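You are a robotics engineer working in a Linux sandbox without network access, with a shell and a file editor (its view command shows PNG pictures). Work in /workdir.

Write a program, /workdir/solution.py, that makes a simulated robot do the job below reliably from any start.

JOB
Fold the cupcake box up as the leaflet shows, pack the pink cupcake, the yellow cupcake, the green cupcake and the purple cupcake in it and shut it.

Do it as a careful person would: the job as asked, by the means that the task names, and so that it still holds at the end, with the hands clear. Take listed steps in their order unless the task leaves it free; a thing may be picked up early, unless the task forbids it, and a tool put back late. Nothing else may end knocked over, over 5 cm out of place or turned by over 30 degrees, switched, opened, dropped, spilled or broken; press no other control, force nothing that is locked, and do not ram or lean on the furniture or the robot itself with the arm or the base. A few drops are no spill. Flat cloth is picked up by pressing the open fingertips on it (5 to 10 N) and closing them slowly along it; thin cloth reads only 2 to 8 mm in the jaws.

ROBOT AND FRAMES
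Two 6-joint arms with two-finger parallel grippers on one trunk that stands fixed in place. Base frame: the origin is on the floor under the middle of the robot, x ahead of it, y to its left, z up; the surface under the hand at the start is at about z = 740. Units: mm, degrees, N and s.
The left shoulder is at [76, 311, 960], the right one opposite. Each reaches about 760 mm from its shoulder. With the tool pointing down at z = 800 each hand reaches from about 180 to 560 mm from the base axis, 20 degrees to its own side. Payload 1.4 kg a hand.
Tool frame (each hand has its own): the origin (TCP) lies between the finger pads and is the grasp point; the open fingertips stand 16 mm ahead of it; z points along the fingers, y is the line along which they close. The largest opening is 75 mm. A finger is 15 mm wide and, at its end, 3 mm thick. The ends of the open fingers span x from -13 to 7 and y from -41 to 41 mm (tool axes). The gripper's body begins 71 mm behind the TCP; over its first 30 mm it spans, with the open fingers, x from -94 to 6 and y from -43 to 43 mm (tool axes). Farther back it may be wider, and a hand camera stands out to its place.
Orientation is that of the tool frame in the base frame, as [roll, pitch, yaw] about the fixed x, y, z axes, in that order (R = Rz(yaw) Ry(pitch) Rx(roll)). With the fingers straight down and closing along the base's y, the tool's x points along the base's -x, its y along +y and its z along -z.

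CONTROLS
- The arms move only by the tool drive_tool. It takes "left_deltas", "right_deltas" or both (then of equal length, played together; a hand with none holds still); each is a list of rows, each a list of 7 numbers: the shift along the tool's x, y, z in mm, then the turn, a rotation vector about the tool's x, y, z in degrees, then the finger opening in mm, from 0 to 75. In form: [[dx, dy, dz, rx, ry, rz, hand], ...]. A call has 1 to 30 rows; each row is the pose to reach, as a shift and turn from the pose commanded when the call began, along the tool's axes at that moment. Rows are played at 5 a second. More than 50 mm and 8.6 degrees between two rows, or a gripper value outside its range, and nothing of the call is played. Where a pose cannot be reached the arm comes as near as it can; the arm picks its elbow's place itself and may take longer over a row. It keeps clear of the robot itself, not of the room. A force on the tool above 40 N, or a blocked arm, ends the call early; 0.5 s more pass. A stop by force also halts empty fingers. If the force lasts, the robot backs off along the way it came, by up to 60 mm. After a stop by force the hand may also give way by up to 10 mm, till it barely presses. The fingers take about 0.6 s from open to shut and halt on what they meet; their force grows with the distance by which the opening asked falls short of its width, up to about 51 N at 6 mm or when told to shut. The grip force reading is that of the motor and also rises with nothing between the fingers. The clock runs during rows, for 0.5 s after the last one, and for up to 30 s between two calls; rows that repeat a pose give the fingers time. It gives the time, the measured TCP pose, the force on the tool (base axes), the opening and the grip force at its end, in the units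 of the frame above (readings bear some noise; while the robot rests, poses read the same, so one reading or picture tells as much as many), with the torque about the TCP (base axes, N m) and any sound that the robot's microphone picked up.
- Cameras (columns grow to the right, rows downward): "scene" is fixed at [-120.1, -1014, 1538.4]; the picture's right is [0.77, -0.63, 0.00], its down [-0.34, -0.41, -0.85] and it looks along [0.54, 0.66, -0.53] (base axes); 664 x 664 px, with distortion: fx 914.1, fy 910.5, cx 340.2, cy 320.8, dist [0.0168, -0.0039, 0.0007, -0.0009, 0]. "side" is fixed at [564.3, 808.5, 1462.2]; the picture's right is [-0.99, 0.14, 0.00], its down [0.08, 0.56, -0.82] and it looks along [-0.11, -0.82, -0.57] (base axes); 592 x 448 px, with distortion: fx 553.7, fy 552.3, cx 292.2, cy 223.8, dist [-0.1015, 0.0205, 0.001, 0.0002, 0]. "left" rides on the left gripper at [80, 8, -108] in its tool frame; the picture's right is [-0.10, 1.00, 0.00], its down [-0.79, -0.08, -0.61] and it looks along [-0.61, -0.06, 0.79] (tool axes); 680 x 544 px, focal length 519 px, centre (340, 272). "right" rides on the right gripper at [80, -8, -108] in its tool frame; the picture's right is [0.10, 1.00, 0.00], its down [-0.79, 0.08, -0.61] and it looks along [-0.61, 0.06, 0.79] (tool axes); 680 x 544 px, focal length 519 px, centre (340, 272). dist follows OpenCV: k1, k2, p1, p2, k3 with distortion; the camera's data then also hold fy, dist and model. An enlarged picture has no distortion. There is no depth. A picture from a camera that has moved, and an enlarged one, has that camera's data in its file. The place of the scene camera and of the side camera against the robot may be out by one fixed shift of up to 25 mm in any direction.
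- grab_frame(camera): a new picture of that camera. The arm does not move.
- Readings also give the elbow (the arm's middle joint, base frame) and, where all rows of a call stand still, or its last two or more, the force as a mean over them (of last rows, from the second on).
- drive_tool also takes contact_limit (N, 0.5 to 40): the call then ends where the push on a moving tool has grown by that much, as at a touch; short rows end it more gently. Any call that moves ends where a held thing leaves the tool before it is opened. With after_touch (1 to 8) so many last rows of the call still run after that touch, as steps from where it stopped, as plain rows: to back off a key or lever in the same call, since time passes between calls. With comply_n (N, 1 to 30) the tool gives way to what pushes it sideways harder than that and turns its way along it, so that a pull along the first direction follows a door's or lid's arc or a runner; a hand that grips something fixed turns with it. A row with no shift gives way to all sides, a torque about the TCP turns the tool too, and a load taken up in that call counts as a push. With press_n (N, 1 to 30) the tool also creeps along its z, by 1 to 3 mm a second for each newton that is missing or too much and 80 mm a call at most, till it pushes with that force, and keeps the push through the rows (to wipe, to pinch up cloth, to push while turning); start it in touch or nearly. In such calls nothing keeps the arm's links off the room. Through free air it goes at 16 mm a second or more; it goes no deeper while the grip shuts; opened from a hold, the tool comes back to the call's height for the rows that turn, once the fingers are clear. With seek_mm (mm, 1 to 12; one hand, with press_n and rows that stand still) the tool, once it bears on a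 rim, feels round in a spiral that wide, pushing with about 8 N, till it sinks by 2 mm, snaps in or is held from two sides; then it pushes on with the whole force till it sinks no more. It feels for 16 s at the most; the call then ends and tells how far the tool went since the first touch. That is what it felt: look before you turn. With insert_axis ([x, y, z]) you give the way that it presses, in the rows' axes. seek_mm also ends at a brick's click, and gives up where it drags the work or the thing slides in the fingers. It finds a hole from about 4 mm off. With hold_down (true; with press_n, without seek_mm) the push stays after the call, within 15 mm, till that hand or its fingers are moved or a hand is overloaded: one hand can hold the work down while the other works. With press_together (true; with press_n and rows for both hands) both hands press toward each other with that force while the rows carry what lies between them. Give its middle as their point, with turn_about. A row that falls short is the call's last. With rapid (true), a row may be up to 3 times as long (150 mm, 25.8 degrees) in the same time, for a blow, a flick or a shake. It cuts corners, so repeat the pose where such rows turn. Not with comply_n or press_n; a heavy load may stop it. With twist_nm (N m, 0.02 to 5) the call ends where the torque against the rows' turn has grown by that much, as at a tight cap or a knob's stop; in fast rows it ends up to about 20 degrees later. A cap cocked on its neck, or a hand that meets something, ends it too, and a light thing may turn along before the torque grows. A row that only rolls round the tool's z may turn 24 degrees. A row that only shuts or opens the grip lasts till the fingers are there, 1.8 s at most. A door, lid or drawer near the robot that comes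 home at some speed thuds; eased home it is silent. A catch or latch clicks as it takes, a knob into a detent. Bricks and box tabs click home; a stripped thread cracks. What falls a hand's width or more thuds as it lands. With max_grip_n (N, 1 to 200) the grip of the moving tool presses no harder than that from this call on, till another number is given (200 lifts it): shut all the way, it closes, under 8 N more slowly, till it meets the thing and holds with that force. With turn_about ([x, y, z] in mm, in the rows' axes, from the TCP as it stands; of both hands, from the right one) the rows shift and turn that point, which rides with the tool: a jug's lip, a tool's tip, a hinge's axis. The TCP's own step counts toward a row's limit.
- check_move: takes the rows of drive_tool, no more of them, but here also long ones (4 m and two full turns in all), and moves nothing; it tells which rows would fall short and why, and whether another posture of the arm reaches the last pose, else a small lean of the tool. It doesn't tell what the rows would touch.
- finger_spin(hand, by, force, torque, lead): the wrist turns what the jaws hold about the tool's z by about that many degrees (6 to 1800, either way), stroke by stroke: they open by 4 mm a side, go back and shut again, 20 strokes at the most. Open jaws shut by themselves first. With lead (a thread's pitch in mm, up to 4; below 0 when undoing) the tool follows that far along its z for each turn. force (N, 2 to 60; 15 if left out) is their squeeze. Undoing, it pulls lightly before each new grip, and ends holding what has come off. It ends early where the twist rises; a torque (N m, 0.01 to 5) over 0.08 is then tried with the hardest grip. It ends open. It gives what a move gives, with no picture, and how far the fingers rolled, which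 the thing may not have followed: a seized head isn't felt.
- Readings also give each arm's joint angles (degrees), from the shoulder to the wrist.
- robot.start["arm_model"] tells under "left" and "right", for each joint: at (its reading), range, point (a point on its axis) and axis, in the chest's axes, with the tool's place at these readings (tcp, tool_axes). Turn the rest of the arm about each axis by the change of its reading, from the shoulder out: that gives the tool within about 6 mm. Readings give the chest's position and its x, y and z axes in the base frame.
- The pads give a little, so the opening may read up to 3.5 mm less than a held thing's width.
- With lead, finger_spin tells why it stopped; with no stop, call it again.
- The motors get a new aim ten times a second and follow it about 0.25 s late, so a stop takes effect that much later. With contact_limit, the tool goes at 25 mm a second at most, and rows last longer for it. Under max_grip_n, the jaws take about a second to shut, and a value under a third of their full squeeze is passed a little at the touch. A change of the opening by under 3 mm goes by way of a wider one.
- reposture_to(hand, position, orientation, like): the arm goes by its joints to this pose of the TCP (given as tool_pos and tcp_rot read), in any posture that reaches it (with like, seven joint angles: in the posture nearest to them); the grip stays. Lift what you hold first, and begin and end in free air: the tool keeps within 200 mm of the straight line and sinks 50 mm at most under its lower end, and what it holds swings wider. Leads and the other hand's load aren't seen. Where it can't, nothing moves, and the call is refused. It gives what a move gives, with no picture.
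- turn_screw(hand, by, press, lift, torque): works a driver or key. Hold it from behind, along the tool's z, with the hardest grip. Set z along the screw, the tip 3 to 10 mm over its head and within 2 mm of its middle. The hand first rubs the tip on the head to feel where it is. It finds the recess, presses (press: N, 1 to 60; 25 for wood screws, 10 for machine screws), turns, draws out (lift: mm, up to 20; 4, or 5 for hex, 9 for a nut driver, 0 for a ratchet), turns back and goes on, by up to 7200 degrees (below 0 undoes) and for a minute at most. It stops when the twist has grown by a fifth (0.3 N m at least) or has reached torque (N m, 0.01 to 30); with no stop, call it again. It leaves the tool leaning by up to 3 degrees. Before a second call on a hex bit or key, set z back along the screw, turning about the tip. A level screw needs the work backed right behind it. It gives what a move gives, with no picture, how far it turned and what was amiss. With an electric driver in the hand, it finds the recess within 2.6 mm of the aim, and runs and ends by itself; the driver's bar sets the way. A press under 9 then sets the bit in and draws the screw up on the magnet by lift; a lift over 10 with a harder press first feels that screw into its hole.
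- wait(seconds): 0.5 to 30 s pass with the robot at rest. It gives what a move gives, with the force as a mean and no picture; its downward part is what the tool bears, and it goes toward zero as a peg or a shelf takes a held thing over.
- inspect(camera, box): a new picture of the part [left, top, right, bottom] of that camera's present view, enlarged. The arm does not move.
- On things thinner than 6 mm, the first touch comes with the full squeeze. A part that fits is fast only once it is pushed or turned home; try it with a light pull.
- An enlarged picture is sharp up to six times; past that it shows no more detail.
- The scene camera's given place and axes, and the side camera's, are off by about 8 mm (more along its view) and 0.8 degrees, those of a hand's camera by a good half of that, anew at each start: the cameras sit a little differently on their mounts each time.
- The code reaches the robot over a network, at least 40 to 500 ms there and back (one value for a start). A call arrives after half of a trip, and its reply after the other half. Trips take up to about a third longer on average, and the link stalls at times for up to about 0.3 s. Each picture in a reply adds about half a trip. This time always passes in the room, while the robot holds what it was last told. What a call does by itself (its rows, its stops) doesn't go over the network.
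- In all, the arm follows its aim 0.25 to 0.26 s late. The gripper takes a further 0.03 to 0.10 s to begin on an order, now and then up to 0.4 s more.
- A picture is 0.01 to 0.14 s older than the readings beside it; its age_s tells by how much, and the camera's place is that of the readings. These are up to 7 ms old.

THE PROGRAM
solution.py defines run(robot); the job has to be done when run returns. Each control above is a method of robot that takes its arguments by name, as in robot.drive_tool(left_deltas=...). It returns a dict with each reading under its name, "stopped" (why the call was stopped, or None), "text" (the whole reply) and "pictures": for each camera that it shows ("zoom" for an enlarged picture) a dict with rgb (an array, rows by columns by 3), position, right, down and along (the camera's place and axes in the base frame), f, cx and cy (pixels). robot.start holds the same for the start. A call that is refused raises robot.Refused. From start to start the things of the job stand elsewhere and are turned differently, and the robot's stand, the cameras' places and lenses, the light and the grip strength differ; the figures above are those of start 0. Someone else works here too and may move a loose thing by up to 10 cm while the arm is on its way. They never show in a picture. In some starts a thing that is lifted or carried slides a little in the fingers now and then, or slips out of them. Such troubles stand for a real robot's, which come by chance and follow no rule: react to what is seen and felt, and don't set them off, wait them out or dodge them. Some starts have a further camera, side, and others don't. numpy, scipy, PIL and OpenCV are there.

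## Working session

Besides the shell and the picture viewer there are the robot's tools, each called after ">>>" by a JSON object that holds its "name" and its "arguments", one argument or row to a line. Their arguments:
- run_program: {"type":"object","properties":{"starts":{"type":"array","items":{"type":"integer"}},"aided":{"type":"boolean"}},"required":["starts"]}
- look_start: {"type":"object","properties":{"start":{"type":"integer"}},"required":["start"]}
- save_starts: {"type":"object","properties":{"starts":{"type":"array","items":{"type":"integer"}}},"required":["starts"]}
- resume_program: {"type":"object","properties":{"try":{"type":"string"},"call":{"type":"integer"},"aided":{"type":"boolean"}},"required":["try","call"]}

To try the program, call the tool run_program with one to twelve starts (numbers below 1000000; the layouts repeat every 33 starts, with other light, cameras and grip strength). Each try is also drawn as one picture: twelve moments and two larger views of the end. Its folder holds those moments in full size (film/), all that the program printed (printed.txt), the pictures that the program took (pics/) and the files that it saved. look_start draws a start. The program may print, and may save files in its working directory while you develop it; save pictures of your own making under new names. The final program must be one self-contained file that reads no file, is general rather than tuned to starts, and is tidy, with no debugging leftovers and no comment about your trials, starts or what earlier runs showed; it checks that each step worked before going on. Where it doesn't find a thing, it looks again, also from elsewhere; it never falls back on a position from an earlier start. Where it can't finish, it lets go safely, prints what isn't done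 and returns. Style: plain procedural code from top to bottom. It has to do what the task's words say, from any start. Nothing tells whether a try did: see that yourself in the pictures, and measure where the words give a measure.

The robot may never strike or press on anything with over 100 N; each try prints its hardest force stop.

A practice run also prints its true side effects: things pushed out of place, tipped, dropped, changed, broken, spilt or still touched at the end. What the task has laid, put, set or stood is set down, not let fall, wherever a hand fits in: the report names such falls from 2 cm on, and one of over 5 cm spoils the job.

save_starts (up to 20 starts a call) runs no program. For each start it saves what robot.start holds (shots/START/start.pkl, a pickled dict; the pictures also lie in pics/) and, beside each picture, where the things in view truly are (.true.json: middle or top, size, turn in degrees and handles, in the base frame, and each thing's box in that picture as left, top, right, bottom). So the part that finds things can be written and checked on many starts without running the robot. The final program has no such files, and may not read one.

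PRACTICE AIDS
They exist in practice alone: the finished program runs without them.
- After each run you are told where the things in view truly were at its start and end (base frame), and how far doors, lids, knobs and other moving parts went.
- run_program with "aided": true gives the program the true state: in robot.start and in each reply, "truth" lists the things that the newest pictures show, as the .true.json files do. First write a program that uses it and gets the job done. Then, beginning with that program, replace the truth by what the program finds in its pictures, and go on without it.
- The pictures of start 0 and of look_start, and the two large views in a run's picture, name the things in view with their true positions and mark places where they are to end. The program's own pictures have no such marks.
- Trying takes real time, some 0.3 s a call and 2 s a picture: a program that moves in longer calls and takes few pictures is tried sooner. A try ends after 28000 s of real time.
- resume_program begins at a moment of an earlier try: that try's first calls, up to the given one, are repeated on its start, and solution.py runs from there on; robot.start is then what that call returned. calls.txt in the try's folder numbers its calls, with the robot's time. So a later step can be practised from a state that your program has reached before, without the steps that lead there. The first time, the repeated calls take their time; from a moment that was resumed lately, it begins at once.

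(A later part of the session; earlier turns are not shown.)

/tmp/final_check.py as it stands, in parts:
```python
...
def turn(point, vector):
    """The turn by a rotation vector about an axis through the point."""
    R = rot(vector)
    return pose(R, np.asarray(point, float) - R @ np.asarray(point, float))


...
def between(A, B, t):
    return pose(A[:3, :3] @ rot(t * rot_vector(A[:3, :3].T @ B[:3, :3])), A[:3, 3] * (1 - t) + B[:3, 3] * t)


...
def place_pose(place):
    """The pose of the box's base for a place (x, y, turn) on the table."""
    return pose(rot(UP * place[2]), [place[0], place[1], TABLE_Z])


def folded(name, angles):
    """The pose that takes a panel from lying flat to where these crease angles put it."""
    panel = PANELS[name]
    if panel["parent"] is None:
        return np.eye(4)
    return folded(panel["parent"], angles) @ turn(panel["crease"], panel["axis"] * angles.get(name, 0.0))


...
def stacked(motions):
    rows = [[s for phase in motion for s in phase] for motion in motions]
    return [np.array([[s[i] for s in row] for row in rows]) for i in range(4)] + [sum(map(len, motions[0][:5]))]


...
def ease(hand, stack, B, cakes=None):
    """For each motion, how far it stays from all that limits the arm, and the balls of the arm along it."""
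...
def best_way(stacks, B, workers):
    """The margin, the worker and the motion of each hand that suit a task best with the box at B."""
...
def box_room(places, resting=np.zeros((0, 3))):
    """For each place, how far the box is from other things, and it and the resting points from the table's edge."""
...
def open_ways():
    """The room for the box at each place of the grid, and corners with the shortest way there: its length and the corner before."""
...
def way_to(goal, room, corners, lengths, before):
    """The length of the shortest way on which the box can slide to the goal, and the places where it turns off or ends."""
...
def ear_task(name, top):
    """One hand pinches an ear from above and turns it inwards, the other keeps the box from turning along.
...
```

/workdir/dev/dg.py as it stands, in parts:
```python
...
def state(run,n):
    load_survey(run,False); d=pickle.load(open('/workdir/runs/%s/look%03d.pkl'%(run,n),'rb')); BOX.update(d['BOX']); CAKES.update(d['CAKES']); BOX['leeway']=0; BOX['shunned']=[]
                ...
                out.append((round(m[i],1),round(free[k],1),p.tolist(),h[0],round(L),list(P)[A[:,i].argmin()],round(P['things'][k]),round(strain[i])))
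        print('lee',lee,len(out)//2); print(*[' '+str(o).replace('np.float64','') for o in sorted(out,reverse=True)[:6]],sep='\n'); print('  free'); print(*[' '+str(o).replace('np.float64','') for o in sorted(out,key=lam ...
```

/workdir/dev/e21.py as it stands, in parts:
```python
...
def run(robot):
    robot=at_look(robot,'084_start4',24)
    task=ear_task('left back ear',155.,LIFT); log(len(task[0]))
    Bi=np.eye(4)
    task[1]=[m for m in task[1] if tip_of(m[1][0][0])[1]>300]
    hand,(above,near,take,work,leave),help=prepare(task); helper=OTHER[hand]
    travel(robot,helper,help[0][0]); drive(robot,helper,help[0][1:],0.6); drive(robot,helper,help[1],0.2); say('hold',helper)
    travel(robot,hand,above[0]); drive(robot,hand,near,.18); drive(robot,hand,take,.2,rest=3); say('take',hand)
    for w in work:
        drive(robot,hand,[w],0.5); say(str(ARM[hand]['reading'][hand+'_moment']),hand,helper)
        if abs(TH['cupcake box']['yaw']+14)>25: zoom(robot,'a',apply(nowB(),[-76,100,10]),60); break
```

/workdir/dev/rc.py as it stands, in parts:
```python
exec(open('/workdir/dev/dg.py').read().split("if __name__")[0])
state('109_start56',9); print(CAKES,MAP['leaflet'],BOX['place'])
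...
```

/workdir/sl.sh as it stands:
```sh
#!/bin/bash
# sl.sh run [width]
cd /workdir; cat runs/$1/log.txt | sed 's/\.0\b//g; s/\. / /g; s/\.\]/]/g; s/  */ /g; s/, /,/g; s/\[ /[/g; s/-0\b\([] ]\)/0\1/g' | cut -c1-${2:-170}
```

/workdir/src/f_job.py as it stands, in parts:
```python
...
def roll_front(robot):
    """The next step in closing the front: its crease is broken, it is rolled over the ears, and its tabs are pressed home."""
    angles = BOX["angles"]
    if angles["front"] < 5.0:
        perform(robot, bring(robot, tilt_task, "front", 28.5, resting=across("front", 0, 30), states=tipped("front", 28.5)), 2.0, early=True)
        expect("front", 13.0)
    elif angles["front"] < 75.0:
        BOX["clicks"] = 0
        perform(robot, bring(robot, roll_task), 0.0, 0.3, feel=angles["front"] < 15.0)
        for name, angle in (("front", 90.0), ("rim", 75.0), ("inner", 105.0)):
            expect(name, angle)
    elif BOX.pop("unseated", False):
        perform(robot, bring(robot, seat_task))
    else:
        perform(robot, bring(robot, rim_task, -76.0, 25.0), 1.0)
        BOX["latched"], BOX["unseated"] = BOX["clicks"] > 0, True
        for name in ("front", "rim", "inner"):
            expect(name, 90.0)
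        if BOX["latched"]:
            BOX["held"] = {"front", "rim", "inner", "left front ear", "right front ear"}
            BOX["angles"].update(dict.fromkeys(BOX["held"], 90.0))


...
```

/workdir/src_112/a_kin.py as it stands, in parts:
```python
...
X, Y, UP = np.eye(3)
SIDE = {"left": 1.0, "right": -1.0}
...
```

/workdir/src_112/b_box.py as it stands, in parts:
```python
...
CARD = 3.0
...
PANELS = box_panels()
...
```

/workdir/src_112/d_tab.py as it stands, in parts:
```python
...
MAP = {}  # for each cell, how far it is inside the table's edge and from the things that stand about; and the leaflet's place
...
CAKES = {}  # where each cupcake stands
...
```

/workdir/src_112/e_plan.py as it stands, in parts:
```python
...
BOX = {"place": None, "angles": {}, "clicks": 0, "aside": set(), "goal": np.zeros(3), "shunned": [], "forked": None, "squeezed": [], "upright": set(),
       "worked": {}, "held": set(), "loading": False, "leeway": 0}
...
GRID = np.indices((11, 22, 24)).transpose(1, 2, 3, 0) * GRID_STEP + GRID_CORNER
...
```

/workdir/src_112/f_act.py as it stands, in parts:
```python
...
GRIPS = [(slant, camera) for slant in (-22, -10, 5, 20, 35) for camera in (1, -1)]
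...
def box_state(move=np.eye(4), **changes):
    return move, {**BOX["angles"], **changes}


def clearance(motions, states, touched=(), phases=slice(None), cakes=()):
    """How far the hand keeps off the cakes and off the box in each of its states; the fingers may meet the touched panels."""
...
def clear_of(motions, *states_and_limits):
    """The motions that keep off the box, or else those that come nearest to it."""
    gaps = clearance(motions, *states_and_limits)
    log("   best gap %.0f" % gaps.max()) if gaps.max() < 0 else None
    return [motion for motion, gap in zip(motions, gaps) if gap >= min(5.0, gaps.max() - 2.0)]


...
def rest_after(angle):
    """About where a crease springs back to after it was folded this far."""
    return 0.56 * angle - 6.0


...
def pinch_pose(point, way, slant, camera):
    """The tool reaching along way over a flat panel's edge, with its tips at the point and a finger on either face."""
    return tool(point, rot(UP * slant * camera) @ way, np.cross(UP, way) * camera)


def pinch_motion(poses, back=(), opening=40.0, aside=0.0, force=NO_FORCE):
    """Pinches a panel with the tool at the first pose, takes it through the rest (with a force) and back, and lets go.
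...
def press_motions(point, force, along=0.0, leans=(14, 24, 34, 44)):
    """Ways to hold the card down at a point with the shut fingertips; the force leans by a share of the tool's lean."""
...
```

```bash
cd /workdir && cat src/e_plan.py; cat dev/sim.py
```

```text
# ---------------------------------------------------------------- choosing where and how to work

# A motion is a list of phases, a phase a list of steps, all in the frame of the box's base.
# A task is a list of the motions that one hand could do, or two such lists: the worker's and the helper's.

BOX = {"place": None, "angles": {}, "clicks": 0, "aside": set(), "goal": np.zeros(3), "shunned": [], "forked": None, "squeezed": [], "upright": set(),
       "worked": {}, "held": set(), "loading": False, "leeway": 0}
HOLD_ROOM = {}


def stacked(motions):
    rows = [[s for phase in motion for s in phase] for motion in motions]
    return [np.array([[s[i] for s in row] for row in rows]) for i in range(4)] + [sum(map(len, motions[0][:5]))]


def room_around(balls, cakes=None):
    """How far an arm's balls are from the table, the things that stand about and the cupcakes."""
    room = np.minimum(balls[..., 2] - TABLE_Z + UNDERSIDE, things_gap(balls))
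    for cake in CAKES.values() if cakes is None else cakes:
        room = np.minimum(room, np.linalg.norm(balls - cake - UP * CAKE, axis=-1) - CAKE)
    return room - RADII


def ease(hand, stack, B, cakes=None):
    """For each motion, how far it stays from all that limits the arm, and the balls of the arm along it."""
    T, force = B @ stack[0], stack[2] @ B[:3, :3].T
    q = joints_at(hand, T)
    margin = np.minimum(q - LOW, HIGH - q).min((-1, -2))
    margin = np.minimum(margin, (q[..., 2].min(-1) - 26.0) / 2)
    balls = np.zeros((len(q), 2 * q.shape[1], len(RADII), 3))
    near = margin > 0
    if near.any():
        q, bend = q[near], give(hand, (T[near], stack[1][near], force[near], stack[3][near]))
        lead = np.linalg.norm((chain(hand, q + bend)[0] - chain(hand, q)[0])[..., :3, 3], axis=-1).max(-1)
        support = np.where(force[near][..., 2] < -6.5, map_value("table", tip_of(T[near])), 99.0).min(-1)
        q = np.concatenate([q, q + bend - ARM[hand]["offsets"]], 1)
        balls[near] = arm_balls(hand, q)
        room = room_around(balls[near][:, :T.shape[1]], cakes)
        strain = np.abs(bend).max((-1, -2))
        margins = [joint_margin(hand, q).min(-1), room.min((-1, -2)), 4.0 * (15.0 - strain), (116.0 - lead) / 2, support - 12.0]
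        margin[near] = np.min(margins, axis=0).clip(max=16.0) - 0.1 * strain
    return margin, balls[:, np.arange(balls.shape[1]) % T.shape[1] < stack[4]]


def best_way(stacks, B, workers):
    """The margin, the worker and the motion of each hand that suit a task best with the box at B."""
    best = (-99.0, None, None)
    for worker in workers:
        margin, balls = ease(worker, stacks[0], B)
        if len(stacks) == 1 or margin.max() <= max(best[0], 0.0):
            best = max(best, (margin.max() - 50.0 * (len(stacks) - 1), worker, [margin.argmax()]), key=lambda way: way[0])
            continue
        other, other_balls = ease(OTHER[worker], stacks[1], B)
        rows, columns = (np.flatnonzero(margins > max(best[0], 0.0)) for margins in (margin, other))
        if len(columns):
            hopes = np.minimum.outer(margin[rows], other[columns])
            hopes = np.minimum(hopes, arms_gap(balls[rows, ::7], other_balls[columns, 4:5]) / 3.0 - 10.0)
            for k in np.argsort(-hopes, axis=None)[:40]:
                i, j = rows[k // len(columns)], columns[k % len(columns)]
                if hopes.flat[k] > max(best[0], 0.0):
                    gap = arms_gap(balls[i:i + 1], other_balls[j:j + 1]).min() / 3.0 - 10.0
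                    best = max(best, (min(hopes.flat[k], gap), worker, [i, j]), key=lambda way: way[0])
    return best


def box_points(angles, names=PANELS):
    return np.vstack([apply(folded(name, angles), PANELS[name]["outline"]) for name in names])


def box_edges():
    """Points along the edges of the box as it stands."""
    return np.vstack([apply(place_pose(BOX["place"]) @ folded(name, BOX["angles"]), points) for name, (points, _) in EDGES.items()])


def laid(points, places):
    """Where points of the box lie on the table, for each of these places."""
    spots = (points[:, 0] + 1j * points[:, 1]) * np.exp(1j * np.radians(places[..., 2:])) + places[..., :1] + 1j * places[..., 1:2]
    return np.stack([spots.real, spots.imag], -1)


def off_the_robot(*states):
    """A test of places: whether the box, in each of these states, keeps off the robot's shoulder plate."""
    points = np.vstack([apply(move, box_points(angles)) for move, angles in states])
    return lambda places: laid(points[points[:, 2] > 75.0], places)[..., 0].min(-1, initial=999.0) > 192.0


def box_room(places, resting=np.zeros((0, 3))):
    """For each place, how far the box is from other things, and it and the resting points from the table's edge."""
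    outline = np.vstack([box_points(BOX["angles"]), [[x, y, 0] for x in (-72, 0, 72) for y in range(-50, 100, 40)],
                         apply(folded("lid", BOX["angles"]), [[x, y, 0] for x in (-72, 0, 72) for y in range(150, 300, 40)])])
    points = laid(outline, places)
    reach = 570.0 - np.hypot(places[..., 0] - 60.0, np.abs(places[..., 1]) - 300.0)
    clear = map_value("things", points) + 22.0 * BOX["leeway"]
    for cake in (spot for colour, spot in CAKES.items() if not packed(colour)):
        clear = np.minimum(clear, np.hypot(points[..., 0] - cake[0], points[..., 1] - cake[1]) - CAKE)
    return np.min([clear.min(-1) - 15.0, (points[..., 0] - 130.0 - 55.0 * (outline[:, 2] > 80.0)).min(-1), reach,
                   map_value("table", laid(np.vstack([resting, [[-30, -20, 0], [30, -20, 0], [0, 110, 0]]]), places)).min(-1) - 10.0], axis=0)


GRID_CORNER, GRID_STEP = np.array([240.0, -480.0, 0.0]), np.array([40.0, 40.0, 15.0])
GRID = np.indices((11, 22, 24)).transpose(1, 2, 3, 0) * GRID_STEP + GRID_CORNER


def hold_room():
    """For each place of the grid, how well a hand reaches a wall to carry the box by; with two walls or none, one way is always there."""
    walls = tuple(walls_to_hold())
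    if len(walls) == 1 and walls not in HOLD_ROOM:
        frames = np.array([place_pose(place) for place in GRID.reshape(-1, 3)]).reshape(GRID.shape[:-1] + (4, 4))
        motions = wall_motions(walls, (-35, 35), [np.eye(4)] * 2)
        margins = [np.minimum(*(joint_margin(hand, joints_at(hand, frames @ motion[phase][0][0])) for phase in (0, 2)))
                   for hand in SIDE for motion in motions]
        HOLD_ROOM[walls] = 1.5 * (np.max(margins, axis=0) - 5.0)
    return HOLD_ROOM.get(walls, 30.0)


def way_between(a, b):
    way = b - a
    way[..., 2] = wrap(way[..., 2])
    return way


def way_length(a, b):
    return np.linalg.norm(way_between(a, b) * [1, 1, 3], axis=-1)


def leg_lengths(room, starts, end):
    """The length of the straight way from each start to the end; endless where the box has no room on it, or less than at first."""
    cells = (starts[:, None] + way_between(starts, end)[:, None] * np.linspace(0.0, 1.0, 13)[:, None] - GRID_CORNER) / GRID_STEP
    cells[..., 2] %= room.shape[2] - 1
    rooms = ndimage.map_coordinates(room, np.moveaxis(cells, -1, 0), order=1, mode="nearest")
    return np.where(rooms.min(1) >= np.minimum(rooms[:, 0] - 2.0, 0.0), way_length(starts, end) + 150.0, np.inf)


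def open_ways():
    """The room for the box at each place of the grid, and corners with the shortest way there: its length and the corner before."""
    room = np.minimum(box_room(GRID), hold_room()).clip(max=30.0)
    corners = np.vstack([BOX["place"], GRID[room > 2.0][::1 + (room > 2.0).sum() // 450]])
    room = np.concatenate([room, room[..., :1]], -1)
    legs = np.column_stack([leg_lengths(room, corners, corner) for corner in corners])
    return (room, corners, *dijkstra(legs, indices=0, return_predecessors=True))


def way_to(goal, room, corners, lengths, before):
    """The length of the shortest way on which the box can slide to the goal, and the places where it turns off or ends."""
    lengths = lengths + leg_lengths(room, corners, goal)
    way, i = [goal], lengths.argmin()
    while i > 0:
        way, i = [corners[i], *way], before[i]
    return lengths.min(), way


def best_place(tasks, resting, suits=()):
    """The merit of the best place, a near one where each of these tasks is easy, and the way there; None if there is none."""
    here = BOX["place"]
    stacks = [[stacked(motions) for motions in task] for task in tasks]
    places = np.vstack([here, GRID[box_room(GRID, resting) > 0]])
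    costs = way_length(here, places) / 120.0 + 2.0
    costs[0] = 0.0 if box_room(here, resting) > -10 else 50.0
    for place in BOX["shunned"]:
        costs += 18.0 * (way_length(places, place) < 70.0)
    if not walls_to_hold():
        costs[1:] += np.maximum(np.linalg.norm(places[1:, :2] - WORK[:2], axis=1) - 80.0, 0.0) / 15.0
        costs += np.maximum(np.abs(way_between(here, places)[:, 2]) - 8.0, 0.0) ** 0.5
    for test in suits:
        costs += 50.0 * ~test(places)
    best, ways = (-30.0, None), open_ways()
    for i in np.argsort(costs):
        if 12.0 - costs[i] < best[0]:
            break
        length, way = way_to(places[i], *ways) if i else (150.0, [])
        cost, merit = costs[i] + (length - 150.0 - way_length(here, places[i])) / 200.0, 12.0
        for stack in stacks:
            if merit - cost > best[0] and merit > 2.0:
                merit = min(merit, best_way(stack, place_pose(places[i]), SIDE)[0])
        if merit > 2.0 and merit - cost > best[0]:
            best = (merit - cost, way)
    return best


def cost_of(task):
    """How hard a task is with the box where it is, or a short way off."""
    stacks = [stacked(motions) for motions in task]
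    shifts = np.array([[0, 0, 0], [0, 0, 30], [0, 0, -30], [0, 0, 60], [0, 0, -60]])
    places = [BOX["place"]] + [np.r_[WORK[:2], BOX["place"][2]] + change for change in shifts]
    return next((i for i, place in enumerate(places) if best_way(stacks, place_pose(place), SIDE)[0] > 4.0), len(places))


def prepare(task, workers=SIDE):
    """The worker and the motions, in the robot's frame, for a task with the box where it is."""
    B = place_pose(BOX["place"])
    margin, worker, chosen = best_way([stacked(motions) for motions in task], B, workers)
    log("   way", worker, [int(i) for i in chosen or []], "margin %.0f" % margin)
    if margin < 0:
        raise Trouble("the box is out of reach")
    return (worker, *([moved(B, phase) for phase in motions[i]] for motions, i in zip(task, chosen)))
# whole job with a perfect fake robot: planning feasibility, joint limits, distance to the leaflet
exec(open('/workdir/dev/sv.py').read())
import traceback, io
import time as _time
D=globals().get("D",{})
run=sys.argv[1]; load_survey(run,False); 
if 'things' not in MAP: MAP.clear(); MAP.update(pickle.load(open('/tmp/maps.pkl','rb'))[run])
BOX.update(loading=False,held=set(),worked={},squeezed=[],upright=set(),forked=None,leeway=0,shunned=[],aside=set()); [a.setdefault('adrift',False) for a in ARM.values()]
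OUT=open('/tmp/sim_%s.txt'%'_'.join(sys.argv[1:]),'w'); rng=np.random.default_rng(int(sys.argv[2]) if len(sys.argv)>2 else 0); S={'rows':0,'carry':0,'ev':[],'now':''}
def log(*a):
    print(*a,file=OUT,flush=True)
    if a and a[0] in('==','aside','   transfer'): S['now']=' '.join(map(str,a[1:3]))[:36]
    if a and a[0]=='   place' and 'leeway' in str(a[-1]): S['ev'].append(a[-1]+' @'+S['now'])
    if a and a[0]=='   carried': S['carry']+=1
    if a and str(a[0]).startswith('TROUBLE') and 'dumped' not in S: S['dumped']=1; pickle.dump((BOX,CAKES,MAP,ARM),open('/tmp/st_%s.pkl'%run,'wb'))
    if a and str(a[0]).startswith('TROUBLE') and os.environ.get('STOP'): print(run,'dumped',file=sys.__stdout__); os._exit(0)
    if a and str(a[0]).startswith('TROUBLE'): S['ev'].append('T:'+str(a[1])[:30]+' @'+S['now'])
def say(*a): pass
L=true_things(run).get('leaflet'); Li=inverse(place_pose([*L['centre'][:2],L['yaw']+90])@shift(-X*96.5) if L else place_pose(MAP['leaflet']))
def lgap(p):
    d,a,h=np.moveaxis(apply(Li,p),-1,0); c=np.max([.45*h-.89*d,h-265,d-193],axis=0); l=np.abs(a)-210
    return np.where((c<0)&(l<0),np.maximum(c,l),np.hypot(c.clip(0),l.clip(0)))
def play(robot,rows,options):
    r=dict(ARM['left']['reading']); r.update({k:v for k,v in ARM['right']['reading'].items() if k.startswith('right')})
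    for h in rows[0]:
        q=joint_angles(h,np.array([row[h][0] for row in rows])); lim=np.minimum(q-LOW,HIGH-q).min(); el=q[:,2].min()
        Ts=np.array([row[h][1][0] for row in rows]); op=np.array([row[h][1][1] for row in rows])[:,None]; qq=joints_at(h,Ts)
        g=min((lgap(arm_balls(h,qq))-RADII).min(),*(lgap(tip_of(Ts)+Ts[:,:3,1]*s*op/2).min()-5 for s in(1,-1)))
        who=[f.name for f in traceback.extract_stack()[:-1] if f.name not in('drive','drive_together','<module>')][-2:]
        if g<3: S['ev'].append('leaf%.0f %s %s @%s'%(g,h[0],who,S['now']))
        if lim<-1 or el<20: S['ev'].append('lim%.0f el%.0f %s %s @%s'%(lim,el,h[0],who,S['now']))
        ARM[h]['aim'],ARM[h]['step']=rows[-1][h]; ARM[h]['watches']=None
        T=chain(h,qq[-1]-ARM[h]['offsets'])[0]; r[h+'_tool_pos']=T[:3,3]; r[h+'_tcp_rot']=Rotation.from_matrix(T[:3,:3]).as_euler('xyz',degrees=True)
    for a in ARM.values(): a['reading']=r
    S['rows']+=len(rows); BOX['clicks']=1
def look(robot):
    for h in SIDE: park(robot,h)
    BOX['worked']={}; BOX['place']=BOX['place']+rng.normal(size=3)*[4,4,1]*(not BOX['loading'] and len(BOX['aside'])==4)
def hold_still(*a): pass
def cake_offset(*a): return np.zeros(3)
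def jaw_gap(h): return 42.0
def feel_table(*a): return 0.0
def arrive(*a): pass
if os.environ.get('CAKE'): CAKES['purple']=np.array(eval(os.environ['CAKE']),float)
t0=time.time(); res='ok'; sys.stdout=io.StringIO()
try:
    for what,f in STAGES[1:int(os.environ.get('LAST',9))]: f(None)
except Trouble as e: res='FAILED %s %s'%(what,e)
except Exception: res=traceback.format_exc()
sys.stdout=sys.__stdout__
print(*sys.argv[1:],res,'rows',S['rows'],'carries',S['carry'],'cpu %.0f'%(time.time()-t0),*['\n     '+e for e in dict.fromkeys(S['ev'])][:12])
```

```bash
cd /workdir && export OMP_NUM_THREADS=1 OPENBLAS_NUM_THREADS=1; cat > /tmp/d1.py <<'E'
__name__='x'
exec(open('/workdir/dev/dg.py').read())
state('112_start118',34); print(BOX['place'],{k:round(v) for k,v in BOX['angles'].items()},MAP['leaflet'],CAKES)
print(GRIPS)
for name in ('left front ear','left back ear'):
  task=ear_task(name,155.0); st=[stacked(m) for m in task]; print(name,[len(m) for m in task])
  for lee in (0,2):
    BOX['leeway']=lee; ways=open_ways(); places=GRID[box_room(GRID,np.array(((-60, 0, 0), (60, 0, 0))))>0]; out=[]; n=0; un=[]
    for p in places:
        L=way_to(p,*ways)[0]
        b=best_way(st,place_pose(p),SIDE)
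        m=max(ease(h,st[0],place_pose(p))[0].max() for h in SIDE)
        (out if np.isfinite(L) else un).append((round(b[0],1),round(m,1),p.tolist(),b[1],round(min(L,9999))))
    print('lee',lee,len(out),len(un)); print(*[' '+str(o).replace('np.float64','') for o in sorted(out,key=lambda o:-o[0])[:4]],sep='\n'); print(' worker only'); print(*[' '+str(o).replace('np.float64','') for o in sorted(out,key=lambda o:-o[1])[:4]],sep='\n'); print(' unreachable'); print(*[' '+str(o).replace('np.float64','') for o in sorted(un,key=lambda o:-o[0])[:4]],sep='\n')
E
time timeout 300 python /tmp/d1.py
```

```text
[ 415.2 -154.8 -162.5] {'front': 0, 'rim': 2, 'inner': -2, 'back': 2, 'lid': -1, 'flap': 0, 'right side': 92, 'right front ear': 87, 'right back ear': 90, 'right wing': 2, 'left side': 96, 'left front ear': -42, 'left back ear': -43, 'left wing': 1} [ 608. -356.   12.] {'pink': array([240., 220., 740.]), 'yellow': array([500., 280., 740.]), 'green': array([560., 200., 740.]), 'purple': array([580., 280., 740.])}
[(-22, 1), (-22, -1), (-10, 1), (-10, -1), (5, 1), (5, -1), (20, 1), (20, -1), (35, 1), (35, -1)]
left front ear [3, 230]
lee 0 202 162
 ((-56.1), (-6.1), [480.0, 40.0, 90.0], 'right', 532)
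 ((-56.1), (-6.1), [520.0, 40.0, 90.0], 'right', 541)
 ((-56.1), (-6.1), [560.0, 40.0, 90.0], 'right', 554)
 ((-62.5), (-12.5), [480.0, 40.0, 105.0], 'right', 495)
 worker only
 ((-56.1), (-6.1), [480.0, 40.0, 90.0], 'right', 532)
 ((-56.1), (-6.1), [520.0, 40.0, 90.0], 'right', 541)
 ((-56.1), (-6.1), [560.0, 40.0, 90.0], 'right', 554)
 ((-62.5), (-12.5), [480.0, 40.0, 105.0], 'right', 495)
 unreachable
 ((15.7), (15.8), [400.0, -360.0, 15.0], 'right', 9999)
 ((15.7), (15.8), [400.0, -320.0, 15.0], 'right', 9999)
 ((15.7), (15.8), [400.0, -280.0, 15.0], 'right', 9999)
 ((15.7), (15.8), [400.0, -280.0, 30.0], 'right', 9999)
lee 2 321 300
 ((-56.1), (-6.1), [480.0, 0.0, 75.0], 'right', 708)
 ((-56.1), (-6.1), [480.0, 0.0, 90.0], 'right', 514)
 ((-56.1), (-6.1), [480.0, 40.0, 90.0], 'right', 532)
 ((-56.1), (-6.1), [520.0, 0.0, 90.0], 'right', 523)
 worker only
 ((-56.1), (-6.1), [480.0, 0.0, 75.0], 'right', 708)
 ((-56.1), (-6.1), [480.0, 0.0, 90.0], 'right', 514)
 ((-56.1), (-6.1), [480.0, 40.0, 90.0], 'right', 532)
 ((-56.1), (-6.1), [520.0, 0.0, 90.0], 'right', 523)
 unreachable
 ((15.8), (15.8), [440.0, -200.0, 30.0], 'right', 9999)
 ((15.7), (15.8), [400.0, -360.0, 15.0], 'right', 9999)
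 ((15.7), (15.8), [400.0, -320.0, 15.0], 'right', 9999)
 ((15.7), (15.8), [400.0, -280.0, 15.0], 'right', 9999)
left back ear [2, 253]
lee 0 202 162
 ((-61.3), (-11.3), [320.0, -480.0, 225.0], 'left', 499)
 ((-62.2), (-12.2), [320.0, -440.0, 225.0], 'left', 462)
 ((-63.3), (-13.3), [320.0, -400.0, 225.0], 'left', 426)
 ((-64.5), (-14.5), [320.0, -360.0, 225.0], 'left', 391)
 worker only
 ((-61.3), (-11.3), [320.0, -480.0, 225.0], 'left', 499)
 ((-62.2), (-12.2), [320.0, -440.0, 225.0], 'left', 462)
 ((-63.3), (-13.3), [320.0, -400.0, 225.0], 'left', 426)
 ((-64.5), (-14.5), [320.0, -360.0, 225.0], 'left', 391)
 unreachable
 ((9.1), (13.2), [400.0, 0.0, 285.0], 'left', 9999)
 ((8.4), (8.4), [360.0, -80.0, 300.0], 'left', 9999)
 ((3.0), (3.0), [400.0, -80.0, 300.0], 'left', 9999)
 ((-5.6), (0.1), [320.0, -40.0, 315.0], 'left', 9999)
lee 2 321 300
 ((-56.1), (-6.1), [360.0, -480.0, 240.0], 'left', 656)
 ((-61.3), (-11.3), [320.0, -480.0, 225.0], 'left', 499)
 ((-62.2), (-12.2), [320.0, -440.0, 225.0], 'left', 462)
 ((-63.3), (-13.3), [320.0, -400.0, 225.0], 'left', 426)
 worker only
 ((-56.1), (-6.1), [360.0, -480.0, 240.0], 'left', 656)
 ((-61.3), (-11.3), [320.0, -480.0, 225.0], 'left', 499)
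 ((-62.2), (-12.2), [320.0, -440.0, 225.0], 'left', 462)
 ((-63.3), (-13.3), [320.0, -400.0, 225.0], 'left', 426)
 unreachable
 ((9.2), (15.8), [360.0, -40.0, 285.0], 'left', 9999)
 ((9.1), (13.2), [400.0, 0.0, 285.0], 'left', 9999)
 ((8.4), (8.4), [360.0, -80.0, 300.0], 'left', 9999)
 ((8.0), (8.0), [360.0, -80.0, 285.0], 'left', 9999)
real	0m10.750s
user	0m10.121s
sys	0m0.282s
```

```bash
cd /workdir && ls runs/112_start118 | head -20; ls runs/112_start118/film; ./sl.sh 112_start118 170 | grep -E "^==|place|carried|options" | head -80
```

```text
calls.txt
ck_0.pkl
ck_1.pkl
ck_2.pkl
ck_end.pkl
film
film.png
log.txt
look003.pkl
look005.pkl
look007.pkl
look009.pkl
look010.pkl
look011.pkl
look012.pkl
look013.pkl
look014.pkl
look015.pkl
look016.pkl
look017.pkl
00_0s.png
01_37s.png
02_78s.png
03_123s.png
04_178s.png
05_257s.png
06_406s.png
07_579s.png
08_761s.png
09_893s.png
10_1061s.png
11_1216s.png
== lever_task ('left side',55) t271
 options [(0,0),(-3,1)]
 place [374 -118 -167] -> [[360,-40,195]] 
 carried 1 [365 -56 -167] for [360 -40 -167]
== lever_task ('left side',55) t350
 place [364 -58 -167] -> [[360,-40,195]] 
 carried 1 [360 -38 -167] for [360 -40 -167]
== fold_task ('left side',104) t426
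 options [(-12,1),(-5,2)]
 place [358 -39 -167] -> [[320,-120,225]] leeway 2
 carried 2 [319 -121 -137] for [320 -120 -135]
== tilt_task ('right side',55) t501
 options [(-1,0),(-4,1)]
 place [313 -125 -136] -> [[520,0,105]] 
 carried 1 [524 8 -255] for [520 0 -255]
== fold_task ('right side',104) t585
 place [523 20 -255] -> [[480,-40,135]] 
 carried 1 [513 12 -247] for [510 2 -246]
 carried 2 [485 -33 -229] for [480 -40 -225]
== squeeze_task ('right side',155) t680
 place [487 -37 -230] -> [[400,-40,165]] 
 carried 1 [408 -41 -197] for [400 -40 -195]
== squeeze_task ('right side',172) t743
 place [408 -42 -197] -> [] 
== squeeze_task ('left side',155) t781
 place [416 -44 -197] -> [[320,-200,180]] 
 carried 1 [326 -202 -179] for [320 -200 -180]
== squeeze_task ('left side',172) t850
 place [325 -204 -179] -> [[400,-120,150],[480,-80,105]] leeway 2
 carried 1 [397 -118 -210] for [400 -120 -210]
 carried 1 [482 -74 -255] for [480 -80 -255]
== squeeze_task ('left side',172) t942
 place [480 -55 -253] -> [[440,-40,135]] 
 carried 1 [449 -41 -224] for [440 -40 -225]
== ear_task ('right front ear',155) t1009
 place [448 -40 -224] -> [] 
== ear_task ('right back ear',155) t1081
 place [450 -42 -225] -> [[400,-160,195]] 
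 carried 1 [405 -157 -166] for [400 -160 -165]
== ear_task ('left front ear',155) t1176
== ear_task ('left front ear',155) t1176
== ear_task ('left front ear',155) t1176
== ear_task ('left front ear',155) t1176
== ear_task ('left front ear',155) t1176
== ear_task ('left front ear',155) t1176
```

```bash
cd /workdir && export OMP_NUM_THREADS=1 OPENBLAS_NUM_THREADS=1; grep -n "def rest_after" -A6 src/*.py; grep -n "def expect" -A8 src/*.py; grep -n "def clear_of" -A22 src/f_act.py; grep -n "def pinch_motion" -A12 src/f_act.py; grep -n "def perform" -A40 src/f_act.py; cat > /tmp/d2.py <<'E'
__name__='x'
exec(open('/workdir/dev/dg.py').read())
state('112_start118',34)
def ear_task(name, top):
    panel, angle = PANELS[name], BOX["angles"][name]
    up, lift = PANELS[panel["parent"]]["out"], turn(-panel["out"] * 81.5, panel["axis"] * 3.5 * (angle < 60.0))
    rest=min(90.0,rest_after(top))
    states = [(angle, 0.0), *((a, np.clip(2.0 - a / 45.0, 0.3, 1.0)) for a in np.linspace(angle, top, 8)), ((top + rest) / 2, 0.3), (rest, 0.0)]
    motions = []
    for slant, camera in GRIPS:
        T = pinch_pose(panel["crease"] + panel["out"] * 42.0 + up * 4.0, -up, slant, camera)
        poses = [between(np.eye(4), lift, share) @ folded(name, {panel["parent"]: 94.0, name: a}) @ T for a, share in states]
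        motions.append(pinch_motion(poses[:9], poses[9:], 30.0, force=-up * 1.5))
    places = [(0, 190), (0, 270)] if "front" in name or BOX["angles"]["front"] > 5.0 else [(0, -170), (-50 * up[0], -120), (0, -110)]
    ok=clear_of(motions, [box_state()], [name], slice(3, 4)); print([g for g,m in zip(GRIPS,motions) if any(m is o for o in ok)])
    return [ok,
            clear_of([motion for x, y in places for motion in press_motions([x, y, CARD], -UP * 10.0)], [box_state()])]
BOX['leeway']=0; ways=open_ways(); places=[p for p in GRID[box_room(GRID,np.array(((-60, 0, 0), (60, 0, 0))))>0] if np.isfinite(way_to(p,*ways)[0])]
for name in ('left front ear','left back ear'):
  for a,top in ((-42,155),(-42,60),(-42,100),(-9,155),(20,155),(55,155)):
    BOX['angles'][name]=a
    task=ear_task(name,top); st=[stacked(m) for m in task]
    out=[(round(best_way(st,place_pose(p),SIDE)[0],1),p.tolist()) for p in places]
    print(name,a,top,rest_after(top),sum(o[0]>2 for o in out),str(sorted(out,reverse=True)[:3]).replace('np.float64',''))
  BOX['angles'][name]=-42
E
time timeout 300 python /tmp/d2.py
```

```text
src/f_act.py:71:def rest_after(angle):
src/f_act.py-72-    """About where a crease springs back to after it was folded this far."""
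src/f_act.py-73-    return 0.56 * angle - 6.0
src/f_act.py-74-
src/f_act.py-75-
src/f_act.py-76-def fold_motion(length, angle, top, grip):
src/f_act.py-77-    """Slips a finger under a raised flap, pinches it and turns it about its crease."""
src/f_k_look.py:12:def expect(name, angle):
src/f_k_look.py-13-    """Notes where a panel stood before it was worked on, and where it should now stand."""
src/f_k_look.py-14-    BOX["worked"].setdefault(name, BOX["angles"][name])
src/f_k_look.py-15-    BOX["angles"][name] = angle
src/f_k_look.py-16-
src/f_k_look.py-17-
src/f_k_look.py-18-def doubt_all():
src/f_k_look.py-19-    BOX["worked"] = {**BOX["angles"], **BOX["worked"]}
src/f_k_look.py-20-
39:def clear_of(motions, *states_and_limits):
40-    """The motions that keep off the box, or else those that come nearest to it."""
41-    gaps = clearance(motions, *states_and_limits)
42-    log("   best gap %.0f" % gaps.max()) if gaps.max() < 0 else None
43-    return [motion for motion, gap in zip(motions, gaps) if gap >= min(5.0, gaps.max() - 2.0)]
44-
45-
46-def crease_frame(name, angles=None):
47-    """A frame on a panel's crease: x is the way out when the panel lies flat, z the way that it folds."""
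48-    panel = PANELS[name]
49-    frame = pose(np.stack([panel["out"], -panel["axis"], UP], 1), panel["crease"])
50-    return folded(panel["parent"], angles or BOX["angles"]) @ frame
51-
52-
53-def framed(frame, motion):
54-    return [moved(frame, phase) for phase in motion]
55-
56-
57-def ray(angle):
58-    return X * cos(angle) + UP * sin(angle)
59-
60-
61-def finger_step(point, lean, grip, opening, force=NO_FORCE, finger=1):
195:def pinch_motion(poses, back=(), opening=40.0, aside=0.0, force=NO_FORCE):
196-    """Pinches a panel with the tool at the first pose, takes it through the rest (with a force) and back, and lets go.
197-
198-    While it is free, the panel's edge stands aside along the tool's y."""
199-    first, last = (T @ shift(Y * aside) for T in (poses[0], [*poses, *back][-1]))
200-    return [[step(first @ shift(-UP * 50.0), opening)], [step(first, opening)], [step(poses[0], 0.0)],
201-            [step(T, 0.0, force * i / (len(poses) - 1)) for i, T in enumerate(poses)][1:],
202-            [step(T, 0.0) for T in back] + [step(last, opening), step(last @ shift(-UP * 50.0), opening)]]
203-
204-
205-def wall_motion(wall, along, grip, moves, angles, undo, force):
206-    """Takes a standing wall by its top, and the box through these moves with the wall at these angles."""
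207-    poses = [M @ folded(wall, {**BOX["angles"], wall: a}) @ wall_pinch(wall, along, *grip) for M, a in zip(moves, angles)]
435:def perform(robot, task, hold=0.0, pace=0.5, early=False, feel=False):
436-    """Does a task: the worker comes near, takes hold, works and leaves, while the helper, if any, holds the box down.
437-
438-    With early the helper lets go first; with feel the worker feels for the table before it slips under the card."""
439-    hand, (above, near, take, work, leave, *alone), *help = prepare(task)
440-    helper = OTHER[hand]
441-    make_way(robot, helper)
442-    if help:
443-        make_way(robot, hand)
444-        travel(robot, helper, help[0][0][0])
445-        drive(robot, helper, help[0][0][1:], 0.6)
446-        drive(robot, helper, help[0][1], 0.2); say("hold", helper)
447-    travel(robot, hand, above[0])
448-    drive(robot, hand, above[1:], 0.6)
449-    if feel:
450-        lift = shift(UP * feel_table(robot, hand, near[0]))
451-        near, take, work = (moved(lift, phase) for phase in (near, take, work))
452-    drive(robot, hand, near, 0.18); say("near", hand)
453-    if take:
454-        drive(robot, hand, take, 0.2, rest=3); say("take", hand)
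455-    plans = {hand: work, helper: help[0][3]} if help and help[0][3] else {hand: work}
456-    drive_together(robot, plans, pace, slips=0 if take else 3); say("work", hand, *[helper] * len(help))
457-    hold_still(robot, hold)
458-    if early:
459-        drive(robot, hand, leave[:1], rest=2)
460-        drive(robot, helper, help[0][4], 0.3)
461-    drive(robot, hand, leave, 0.5, slips=3); say("left", hand)
462-    if help and not early:
463-        drive(robot, helper, help[0][4], 0.3, slips=3)
464-    for steps, squeeze in zip(alone, (200, 200, 8, 200)):
465-        make_way(robot, helper)
466-        drive(robot, hand, steps, 0.25, rest=4, slips=3, max_grip_n=squeeze); say("alone", hand)
467-    park(robot, hand)
468-
469-
470-def shut_lid(robot, task):
471-    hand, (above, near, over, follow, press), (beside, back_up, reach, tuck, away) = prepare(task)
472-    helper = OTHER[hand]
473-    make_way(robot, hand)
474-    travel(robot, helper, beside[0])
475-    drive(robot, helper, beside[1:] + back_up, 0.25); say("hold", helper)
[(-10, 1), (5, 1), (20, 1)]
left front ear -42 155 80.80000000000001 0 [((-56.1), [560.0, 40.0, 90.0]), ((-56.1), [520.0, 40.0, 90.0]), ((-56.1), [480.0, 40.0, 90.0])]
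[(-22, 1), (-22, -1), (-10, 1), (-10, -1), (5, 1), (5, -1), (20, 1), (35, 1)]
left front ear -42 60 27.6 43 [((15.8), [400.0, 0.0, 180.0]), ((15.8), [360.0, 0.0, 195.0]), ((15.8), [360.0, 0.0, 180.0])]
[(-22, 1), (-22, -1), (-10, 1), (-10, -1), (5, 1), (5, -1)]
left front ear -42 100 50.00000000000001 41 [((15.8), [400.0, 0.0, 180.0]), ((15.8), [360.0, 0.0, 195.0]), ((15.8), [360.0, 0.0, 180.0])]
[(-10, 1), (5, 1)]
left front ear -9 155 80.80000000000001 0 [((-56.1), [560.0, 40.0, 90.0]), ((-56.1), [520.0, 40.0, 90.0]), ((-56.1), [480.0, 40.0, 90.0])]
[(-10, 1), (5, 1)]
left front ear 20 155 80.80000000000001 0 [((-56.1), [560.0, 40.0, 90.0]), ((-56.1), [520.0, 40.0, 90.0]), ((-56.1), [480.0, 40.0, 90.0])]
[(-10, 1), (5, 1)]
left front ear 55 155 80.80000000000001 0 [((-56.1), [560.0, 40.0, 90.0]), ((-56.1), [520.0, 40.0, 90.0]), ((-56.1), [480.0, 40.0, 90.0])]
[(-10, -1), (5, -1)]
left back ear -42 155 80.80000000000001 0 [((-61.3), [320.0, -480.0, 225.0]), ((-62.2), [320.0, -440.0, 225.0]), ((-63.3), [320.0, -400.0, 225.0])]
[(-22, 1), (-22, -1), (-10, 1), (-10, -1), (5, 1), (5, -1), (20, -1), (35, -1)]
left back ear -42 60 27.6 104 [((15.7), [440.0, 0.0, 150.0]), ((15.7), [440.0, -40.0, 150.0]), ((15.7), [440.0, -80.0, 135.0])]
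[(-22, 1), (-22, -1), (-10, 1), (-10, -1), (5, 1), (5, -1)]
left back ear -42 100 50.00000000000001 59 [((15.7), [400.0, 0.0, 165.0]), ((15.7), [400.0, 0.0, 150.0]), ((15.7), [400.0, -40.0, 165.0])]
[(-10, -1), (5, -1)]
left back ear -9 155 80.80000000000001 0 [((-61.3), [320.0, -480.0, 225.0]), ((-62.2), [320.0, -440.0, 225.0]), ((-63.3), [320.0, -400.0, 225.0])]
[(-10, -1), (5, -1)]
left back ear 20 155 80.80000000000001 0 [((-51.4), [520.0, 40.0, 90.0]), ((-56.1), [560.0, 40.0, 90.0]), ((-61.3), [320.0, -480.0, 225.0])]
[(-10, -1), (5, -1)]
left back ear 55 155 80.80000000000001 2 [((4.4), [480.0, 0.0, 105.0]), ((2.3), [480.0, 40.0, 105.0]), ((-51.0), [480.0, -40.0, 120.0])]
real	0m10.835s
user	0m10.595s
sys	0m0.223s
```

```bash
cd /workdir && export OMP_NUM_THREADS=1 OPENBLAS_NUM_THREADS=1; sed -n 1,38p src/f_act.py; grep -n "def pinch_pose" -A12 src/*.py; cat > /tmp/d3.py <<'E'
__name__='x'
exec(open('/workdir/dev/dg.py').read())
state('112_start118',34)
def ear_task(name, top, grips,out=42.0,high=4.0):
    panel, angle = PANELS[name], BOX["angles"][name]
    up, lift = PANELS[panel["parent"]]["out"], turn(-panel["out"] * 81.5, panel["axis"] * 3.5 * (angle < 60.0))
    rest=90.0
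    states = [(angle, 0.0), *((a, np.clip(2.0 - a / 45.0, 0.3, 1.0)) for a in np.linspace(angle, top, 8)), ((top + rest) / 2, 0.3), (rest, 0.0)]
    motions = []
    for slant, camera in grips:
        T = pinch_pose(panel["crease"] + panel["out"] * out + up * high, -up, slant, camera)
        poses = [between(np.eye(4), lift, share) @ folded(name, {panel["parent"]: 94.0, name: a}) @ T for a, share in states]
        motions.append(pinch_motion(poses[:9], poses[9:], 30.0, force=-up * 1.5))
    places = [(0, 190), (0, 270)] if "front" in name or BOX["angles"]["front"] > 5.0 else [(0, -170), (-50 * up[0], -120), (0, -110)]
    print(name,top,out,high,dict(zip(grips,clearance(motions, [box_state()], [name], slice(3, 4)).round().tolist())))
    return [motions,
            clear_of([motion for x, y in places for motion in press_motions([x, y, CARD], -UP * 10.0)], [box_state()])]
BOX['leeway']=0; ways=open_ways(); places=[p for p in GRID[box_room(GRID,np.array(((-60, 0, 0), (60, 0, 0))))>0] if np.isfinite(way_to(p,*ways)[0])]
for name in ('left front ear','left back ear'):
  for top in (155,150,145,140): ear_task(name,top,GRIPS)
  for g in GRIPS[:8]:
    task=ear_task(name,155,[g]); st=[stacked(m) for m in task]
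    out=[(round(best_way(st,place_pose(p),SIDE)[0],1),p.tolist()) for p in places]
    print('     ',sum(o[0]>2 for o in out),str(sorted(out,reverse=True)[:3]).replace('np.float64',''))
E
time timeout 300 python /tmp/d3.py
```

```text
# ---------------------------------------------------------------- motions at the box

GRIPS = [(slant, camera) for slant in (-22, -10, 5, 20, 35) for camera in (1, -1)]
LENGTH = {name: float(((panel["outline"] - panel["crease"]) @ panel["out"]).max()) for name, panel in PANELS.items()}


BOUNDS = {name: (panel["outline"].min(0) - UP * CARD / 2, panel["outline"].max(0) + UP * CARD / 2) for name, panel in PANELS.items()}
# Balls (tool x, y from the pad, z, radius) that cover a finger.
BLADE = np.array([[x, thick / 2, z, radius] for z, thick, radius in ((10, 4, 5), (0, 5, 5), (-10, 6, 5), (-20, 9, 6), (-31, 13, 7), (-44, 18, 9), (-60, 24, 12))
                  for x in np.linspace(6.5 - radius, z - 22.5 + 1.4 * radius, 2 + (10 - z) // 15)])


def box_state(move=np.eye(4), **changes):
    return move, {**BOX["angles"], **changes}


def clearance(motions, states, touched=(), phases=slice(None), cakes=()):
    """How far the hand keeps off the cakes and off the box in each of its states; the fingers may meet the touched panels."""
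    T, opening = stacked([motion[phases] for motion in motions])[:2]
    fingers = [(BLADE[:, :3] + Y * opening[..., None, None] / 2) * [1, side, 1] for side in (1, -1)]
    body = np.broadcast_to(HULL[:-1], opening.shape + HULL[:-1].shape)
    points = np.concatenate([body, *fingers], -2) @ np.swapaxes(T[..., :3, :3], -1, -2) + T[..., None, :3, 3]
    radii = np.r_[RADII[:len(HULL) - 1], BLADE[:, 3], BLADE[:, 3]]
    gaps = np.full(len(motions), 99.0)
    for cake in cakes:
        gaps = np.minimum(gaps, (np.linalg.norm(points - cake - UP * CAKE, axis=-1) - radii - CAKE).min((1, 2)))
    for move, angles in states:
        for name, (low, high) in BOUNDS.items():
            frame = move @ folded(name, angles)
            local = apply(inverse(frame), points)
            gap = np.linalg.norm(np.maximum(np.maximum(low - local, local - high), 0.0), axis=-1) - radii
            lying = frame[2, 2] > 0.98 and apply(frame, high)[2] < 15.0
            gaps = np.minimum(gaps, gap[..., :len(HULL) - 1 if lying or name in touched else None].min((1, 2)))
    return gaps


src/f_act.py:190:def pinch_pose(point, way, slant, camera):
src/f_act.py-191-    """The tool reaching along way over a flat panel's edge, with its tips at the point and a finger on either face."""
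src/f_act.py-192-    return tool(point, rot(UP * slant * camera) @ way, np.cross(UP, way) * camera)
src/f_act.py-193-
src/f_act.py-194-
src/f_act.py-195-def pinch_motion(poses, back=(), opening=40.0, aside=0.0, force=NO_FORCE):
src/f_act.py-196-    """Pinches a panel with the tool at the first pose, takes it through the rest (with a force) and back, and lets go.
src/f_act.py-197-
src/f_act.py-198-    While it is free, the panel's edge stands aside along the tool's y."""
src/f_act.py-199-    first, last = (T @ shift(Y * aside) for T in (poses[0], [*poses, *back][-1]))
src/f_act.py-200-    return [[step(first @ shift(-UP * 50.0), opening)], [step(first, opening)], [step(poses[0], 0.0)],
src/f_act.py-201-            [step(T, 0.0, force * i / (len(poses) - 1)) for i, T in enumerate(poses)][1:],
src/f_act.py-202-            [step(T, 0.0) for T in back] + [step(last, opening), step(last @ shift(-UP * 50.0), opening)]]
left front ear 155 42.0 4.0 {(-22, 1): 3.0, (-22, -1): 3.0, (-10, 1): 5.0, (-10, -1): 1.0, (5, 1): 7.0, (5, -1): -1.0, (20, 1): 5.0, (20, -1): -5.0, (35, 1): -16.0, (35, -1): -7.0}
left front ear 150 42.0 4.0 {(-22, 1): 5.0, (-22, -1): 6.0, (-10, 1): 8.0, (-10, -1): 4.0, (5, 1): 9.0, (5, -1): -1.0, (20, 1): 0.0, (20, -1): -5.0, (35, 1): -12.0, (35, -1): -7.0}
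left front ear 145 42.0 4.0 {(-22, 1): 7.0, (-22, -1): 9.0, (-10, 1): 11.0, (-10, -1): 6.0, (5, 1): 8.0, (5, -1): -0.0, (20, 1): -5.0, (20, -1): -5.0, (35, 1): -12.0, (35, -1): -7.0}
left front ear 140 42.0 4.0 {(-22, 1): 9.0, (-22, -1): 11.0, (-10, 1): 13.0, (-10, -1): 8.0, (5, 1): 8.0, (5, -1): 0.0, (20, 1): -4.0, (20, -1): -5.0, (35, 1): -18.0, (35, -1): -7.0}
left front ear 155 42.0 4.0 {(-22, 1): 3.0}
      0 [((-59.1), [520.0, 40.0, 90.0]), ((-59.1), [480.0, 40.0, 90.0]), ((-60.9), [560.0, 40.0, 90.0])]
left front ear 155 42.0 4.0 {(-22, -1): 3.0}
      6 [((7.5), [400.0, -40.0, 180.0]), ((6.1), [360.0, -40.0, 180.0]), ((4.7), [360.0, 0.0, 180.0])]
left front ear 155 42.0 4.0 {(-10, 1): 5.0}
      0 [((-56.1), [520.0, 40.0, 90.0]), ((-56.1), [480.0, 40.0, 90.0]), ((-56.8), [560.0, 40.0, 90.0])]
left front ear 155 42.0 4.0 {(-10, -1): 1.0}
      14 [((14.1), [400.0, -40.0, 180.0]), ((12.2), [360.0, -40.0, 180.0]), ((12.0), [360.0, 0.0, 180.0])]
left front ear 155 42.0 4.0 {(5, 1): 7.0}
      0 [((-56.1), [560.0, 40.0, 90.0]), ((-56.1), [520.0, 40.0, 90.0]), ((-56.1), [480.0, 40.0, 90.0])]
left front ear 155 42.0 4.0 {(5, -1): -1.0}
      19 [((15.8), [400.0, 0.0, 180.0]), ((15.8), [360.0, 0.0, 180.0]), ((15.8), [360.0, -40.0, 180.0])]
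left front ear 155 42.0 4.0 {(20, 1): 5.0}
      0 [((-60.3), [560.0, 40.0, 90.0]), ((-60.7), [520.0, 40.0, 90.0]), ((-61.1), [480.0, 40.0, 90.0])]
left front ear 155 42.0 4.0 {(20, -1): -5.0}
      4 [((11.0), [280.0, -40.0, 180.0]), ((6.9), [360.0, 0.0, 195.0]), ((5.2), [320.0, -40.0, 195.0])]
left back ear 155 42.0 4.0 {(-22, 1): 3.0, (-22, -1): 3.0, (-10, 1): 1.0, (-10, -1): 5.0, (5, 1): -1.0, (5, -1): 7.0, (20, 1): -5.0, (20, -1): 2.0, (35, 1): -7.0, (35, -1): -16.0}
left back ear 150 42.0 4.0 {(-22, 1): 6.0, (-22, -1): 5.0, (-10, 1): 4.0, (-10, -1): 8.0, (5, 1): -1.0, (5, -1): 8.0, (20, 1): -5.0, (20, -1): -3.0, (35, 1): -7.0, (35, -1): -12.0}
left back ear 145 42.0 4.0 {(-22, 1): 9.0, (-22, -1): 7.0, (-10, 1): 6.0, (-10, -1): 11.0, (5, 1): -0.0, (5, -1): 8.0, (20, 1): -5.0, (20, -1): -5.0, (35, 1): -7.0, (35, -1): -12.0}
left back ear 140 42.0 4.0 {(-22, 1): 11.0, (-22, -1): 9.0, (-10, 1): 8.0, (-10, -1): 13.0, (5, 1): 0.0, (5, -1): 8.0, (20, 1): -5.0, (20, -1): -5.0, (35, 1): -7.0, (35, -1): -18.0}
left back ear 155 42.0 4.0 {(-22, 1): 3.0}
      5 [((6.3), [400.0, -80.0, 165.0]), ((5.6), [440.0, -80.0, 165.0]), ((3.9), [360.0, -80.0, 165.0])]
left back ear 155 42.0 4.0 {(-22, -1): 3.0}
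      0 [((-66.7), [320.0, -480.0, 225.0]), ((-67.8), [320.0, -440.0, 225.0]), ((-69.0), [320.0, -400.0, 225.0])]
left back ear 155 42.0 4.0 {(-10, 1): 1.0}
      25 [((13.7), [400.0, -80.0, 165.0]), ((12.7), [440.0, -80.0, 165.0]), ((11.1), [360.0, -80.0, 165.0])]
left back ear 155 42.0 4.0 {(-10, -1): 5.0}
      0 [((-63.5), [320.0, -480.0, 225.0]), ((-64.6), [320.0, -440.0, 225.0]), ((-65.7), [320.0, -400.0, 225.0])]
left back ear 155 42.0 4.0 {(5, 1): -1.0}
      41 [((15.6), [400.0, -120.0, 165.0]), ((15.6), [360.0, -80.0, 165.0]), ((15.6), [360.0, -120.0, 165.0])]
left back ear 155 42.0 4.0 {(5, -1): 7.0}
      0 [((-61.3), [320.0, -480.0, 225.0]), ((-62.2), [320.0, -440.0, 225.0]), ((-63.3), [320.0, -400.0, 225.0])]
left back ear 155 42.0 4.0 {(20, 1): -5.0}
      33 [((15.7), [360.0, -160.0, 165.0]), ((15.7), [320.0, -160.0, 165.0]), ((15.6), [360.0, -80.0, 165.0])]
left back ear 155 42.0 4.0 {(20, -1): 2.0}
      0 [((-61.0), [320.0, -480.0, 225.0]), ((-61.9), [320.0, -440.0, 225.0]), ((-62.9), [320.0, -400.0, 225.0])]
real	0m13.089s
user	0m12.845s
sys	0m0.240s
```

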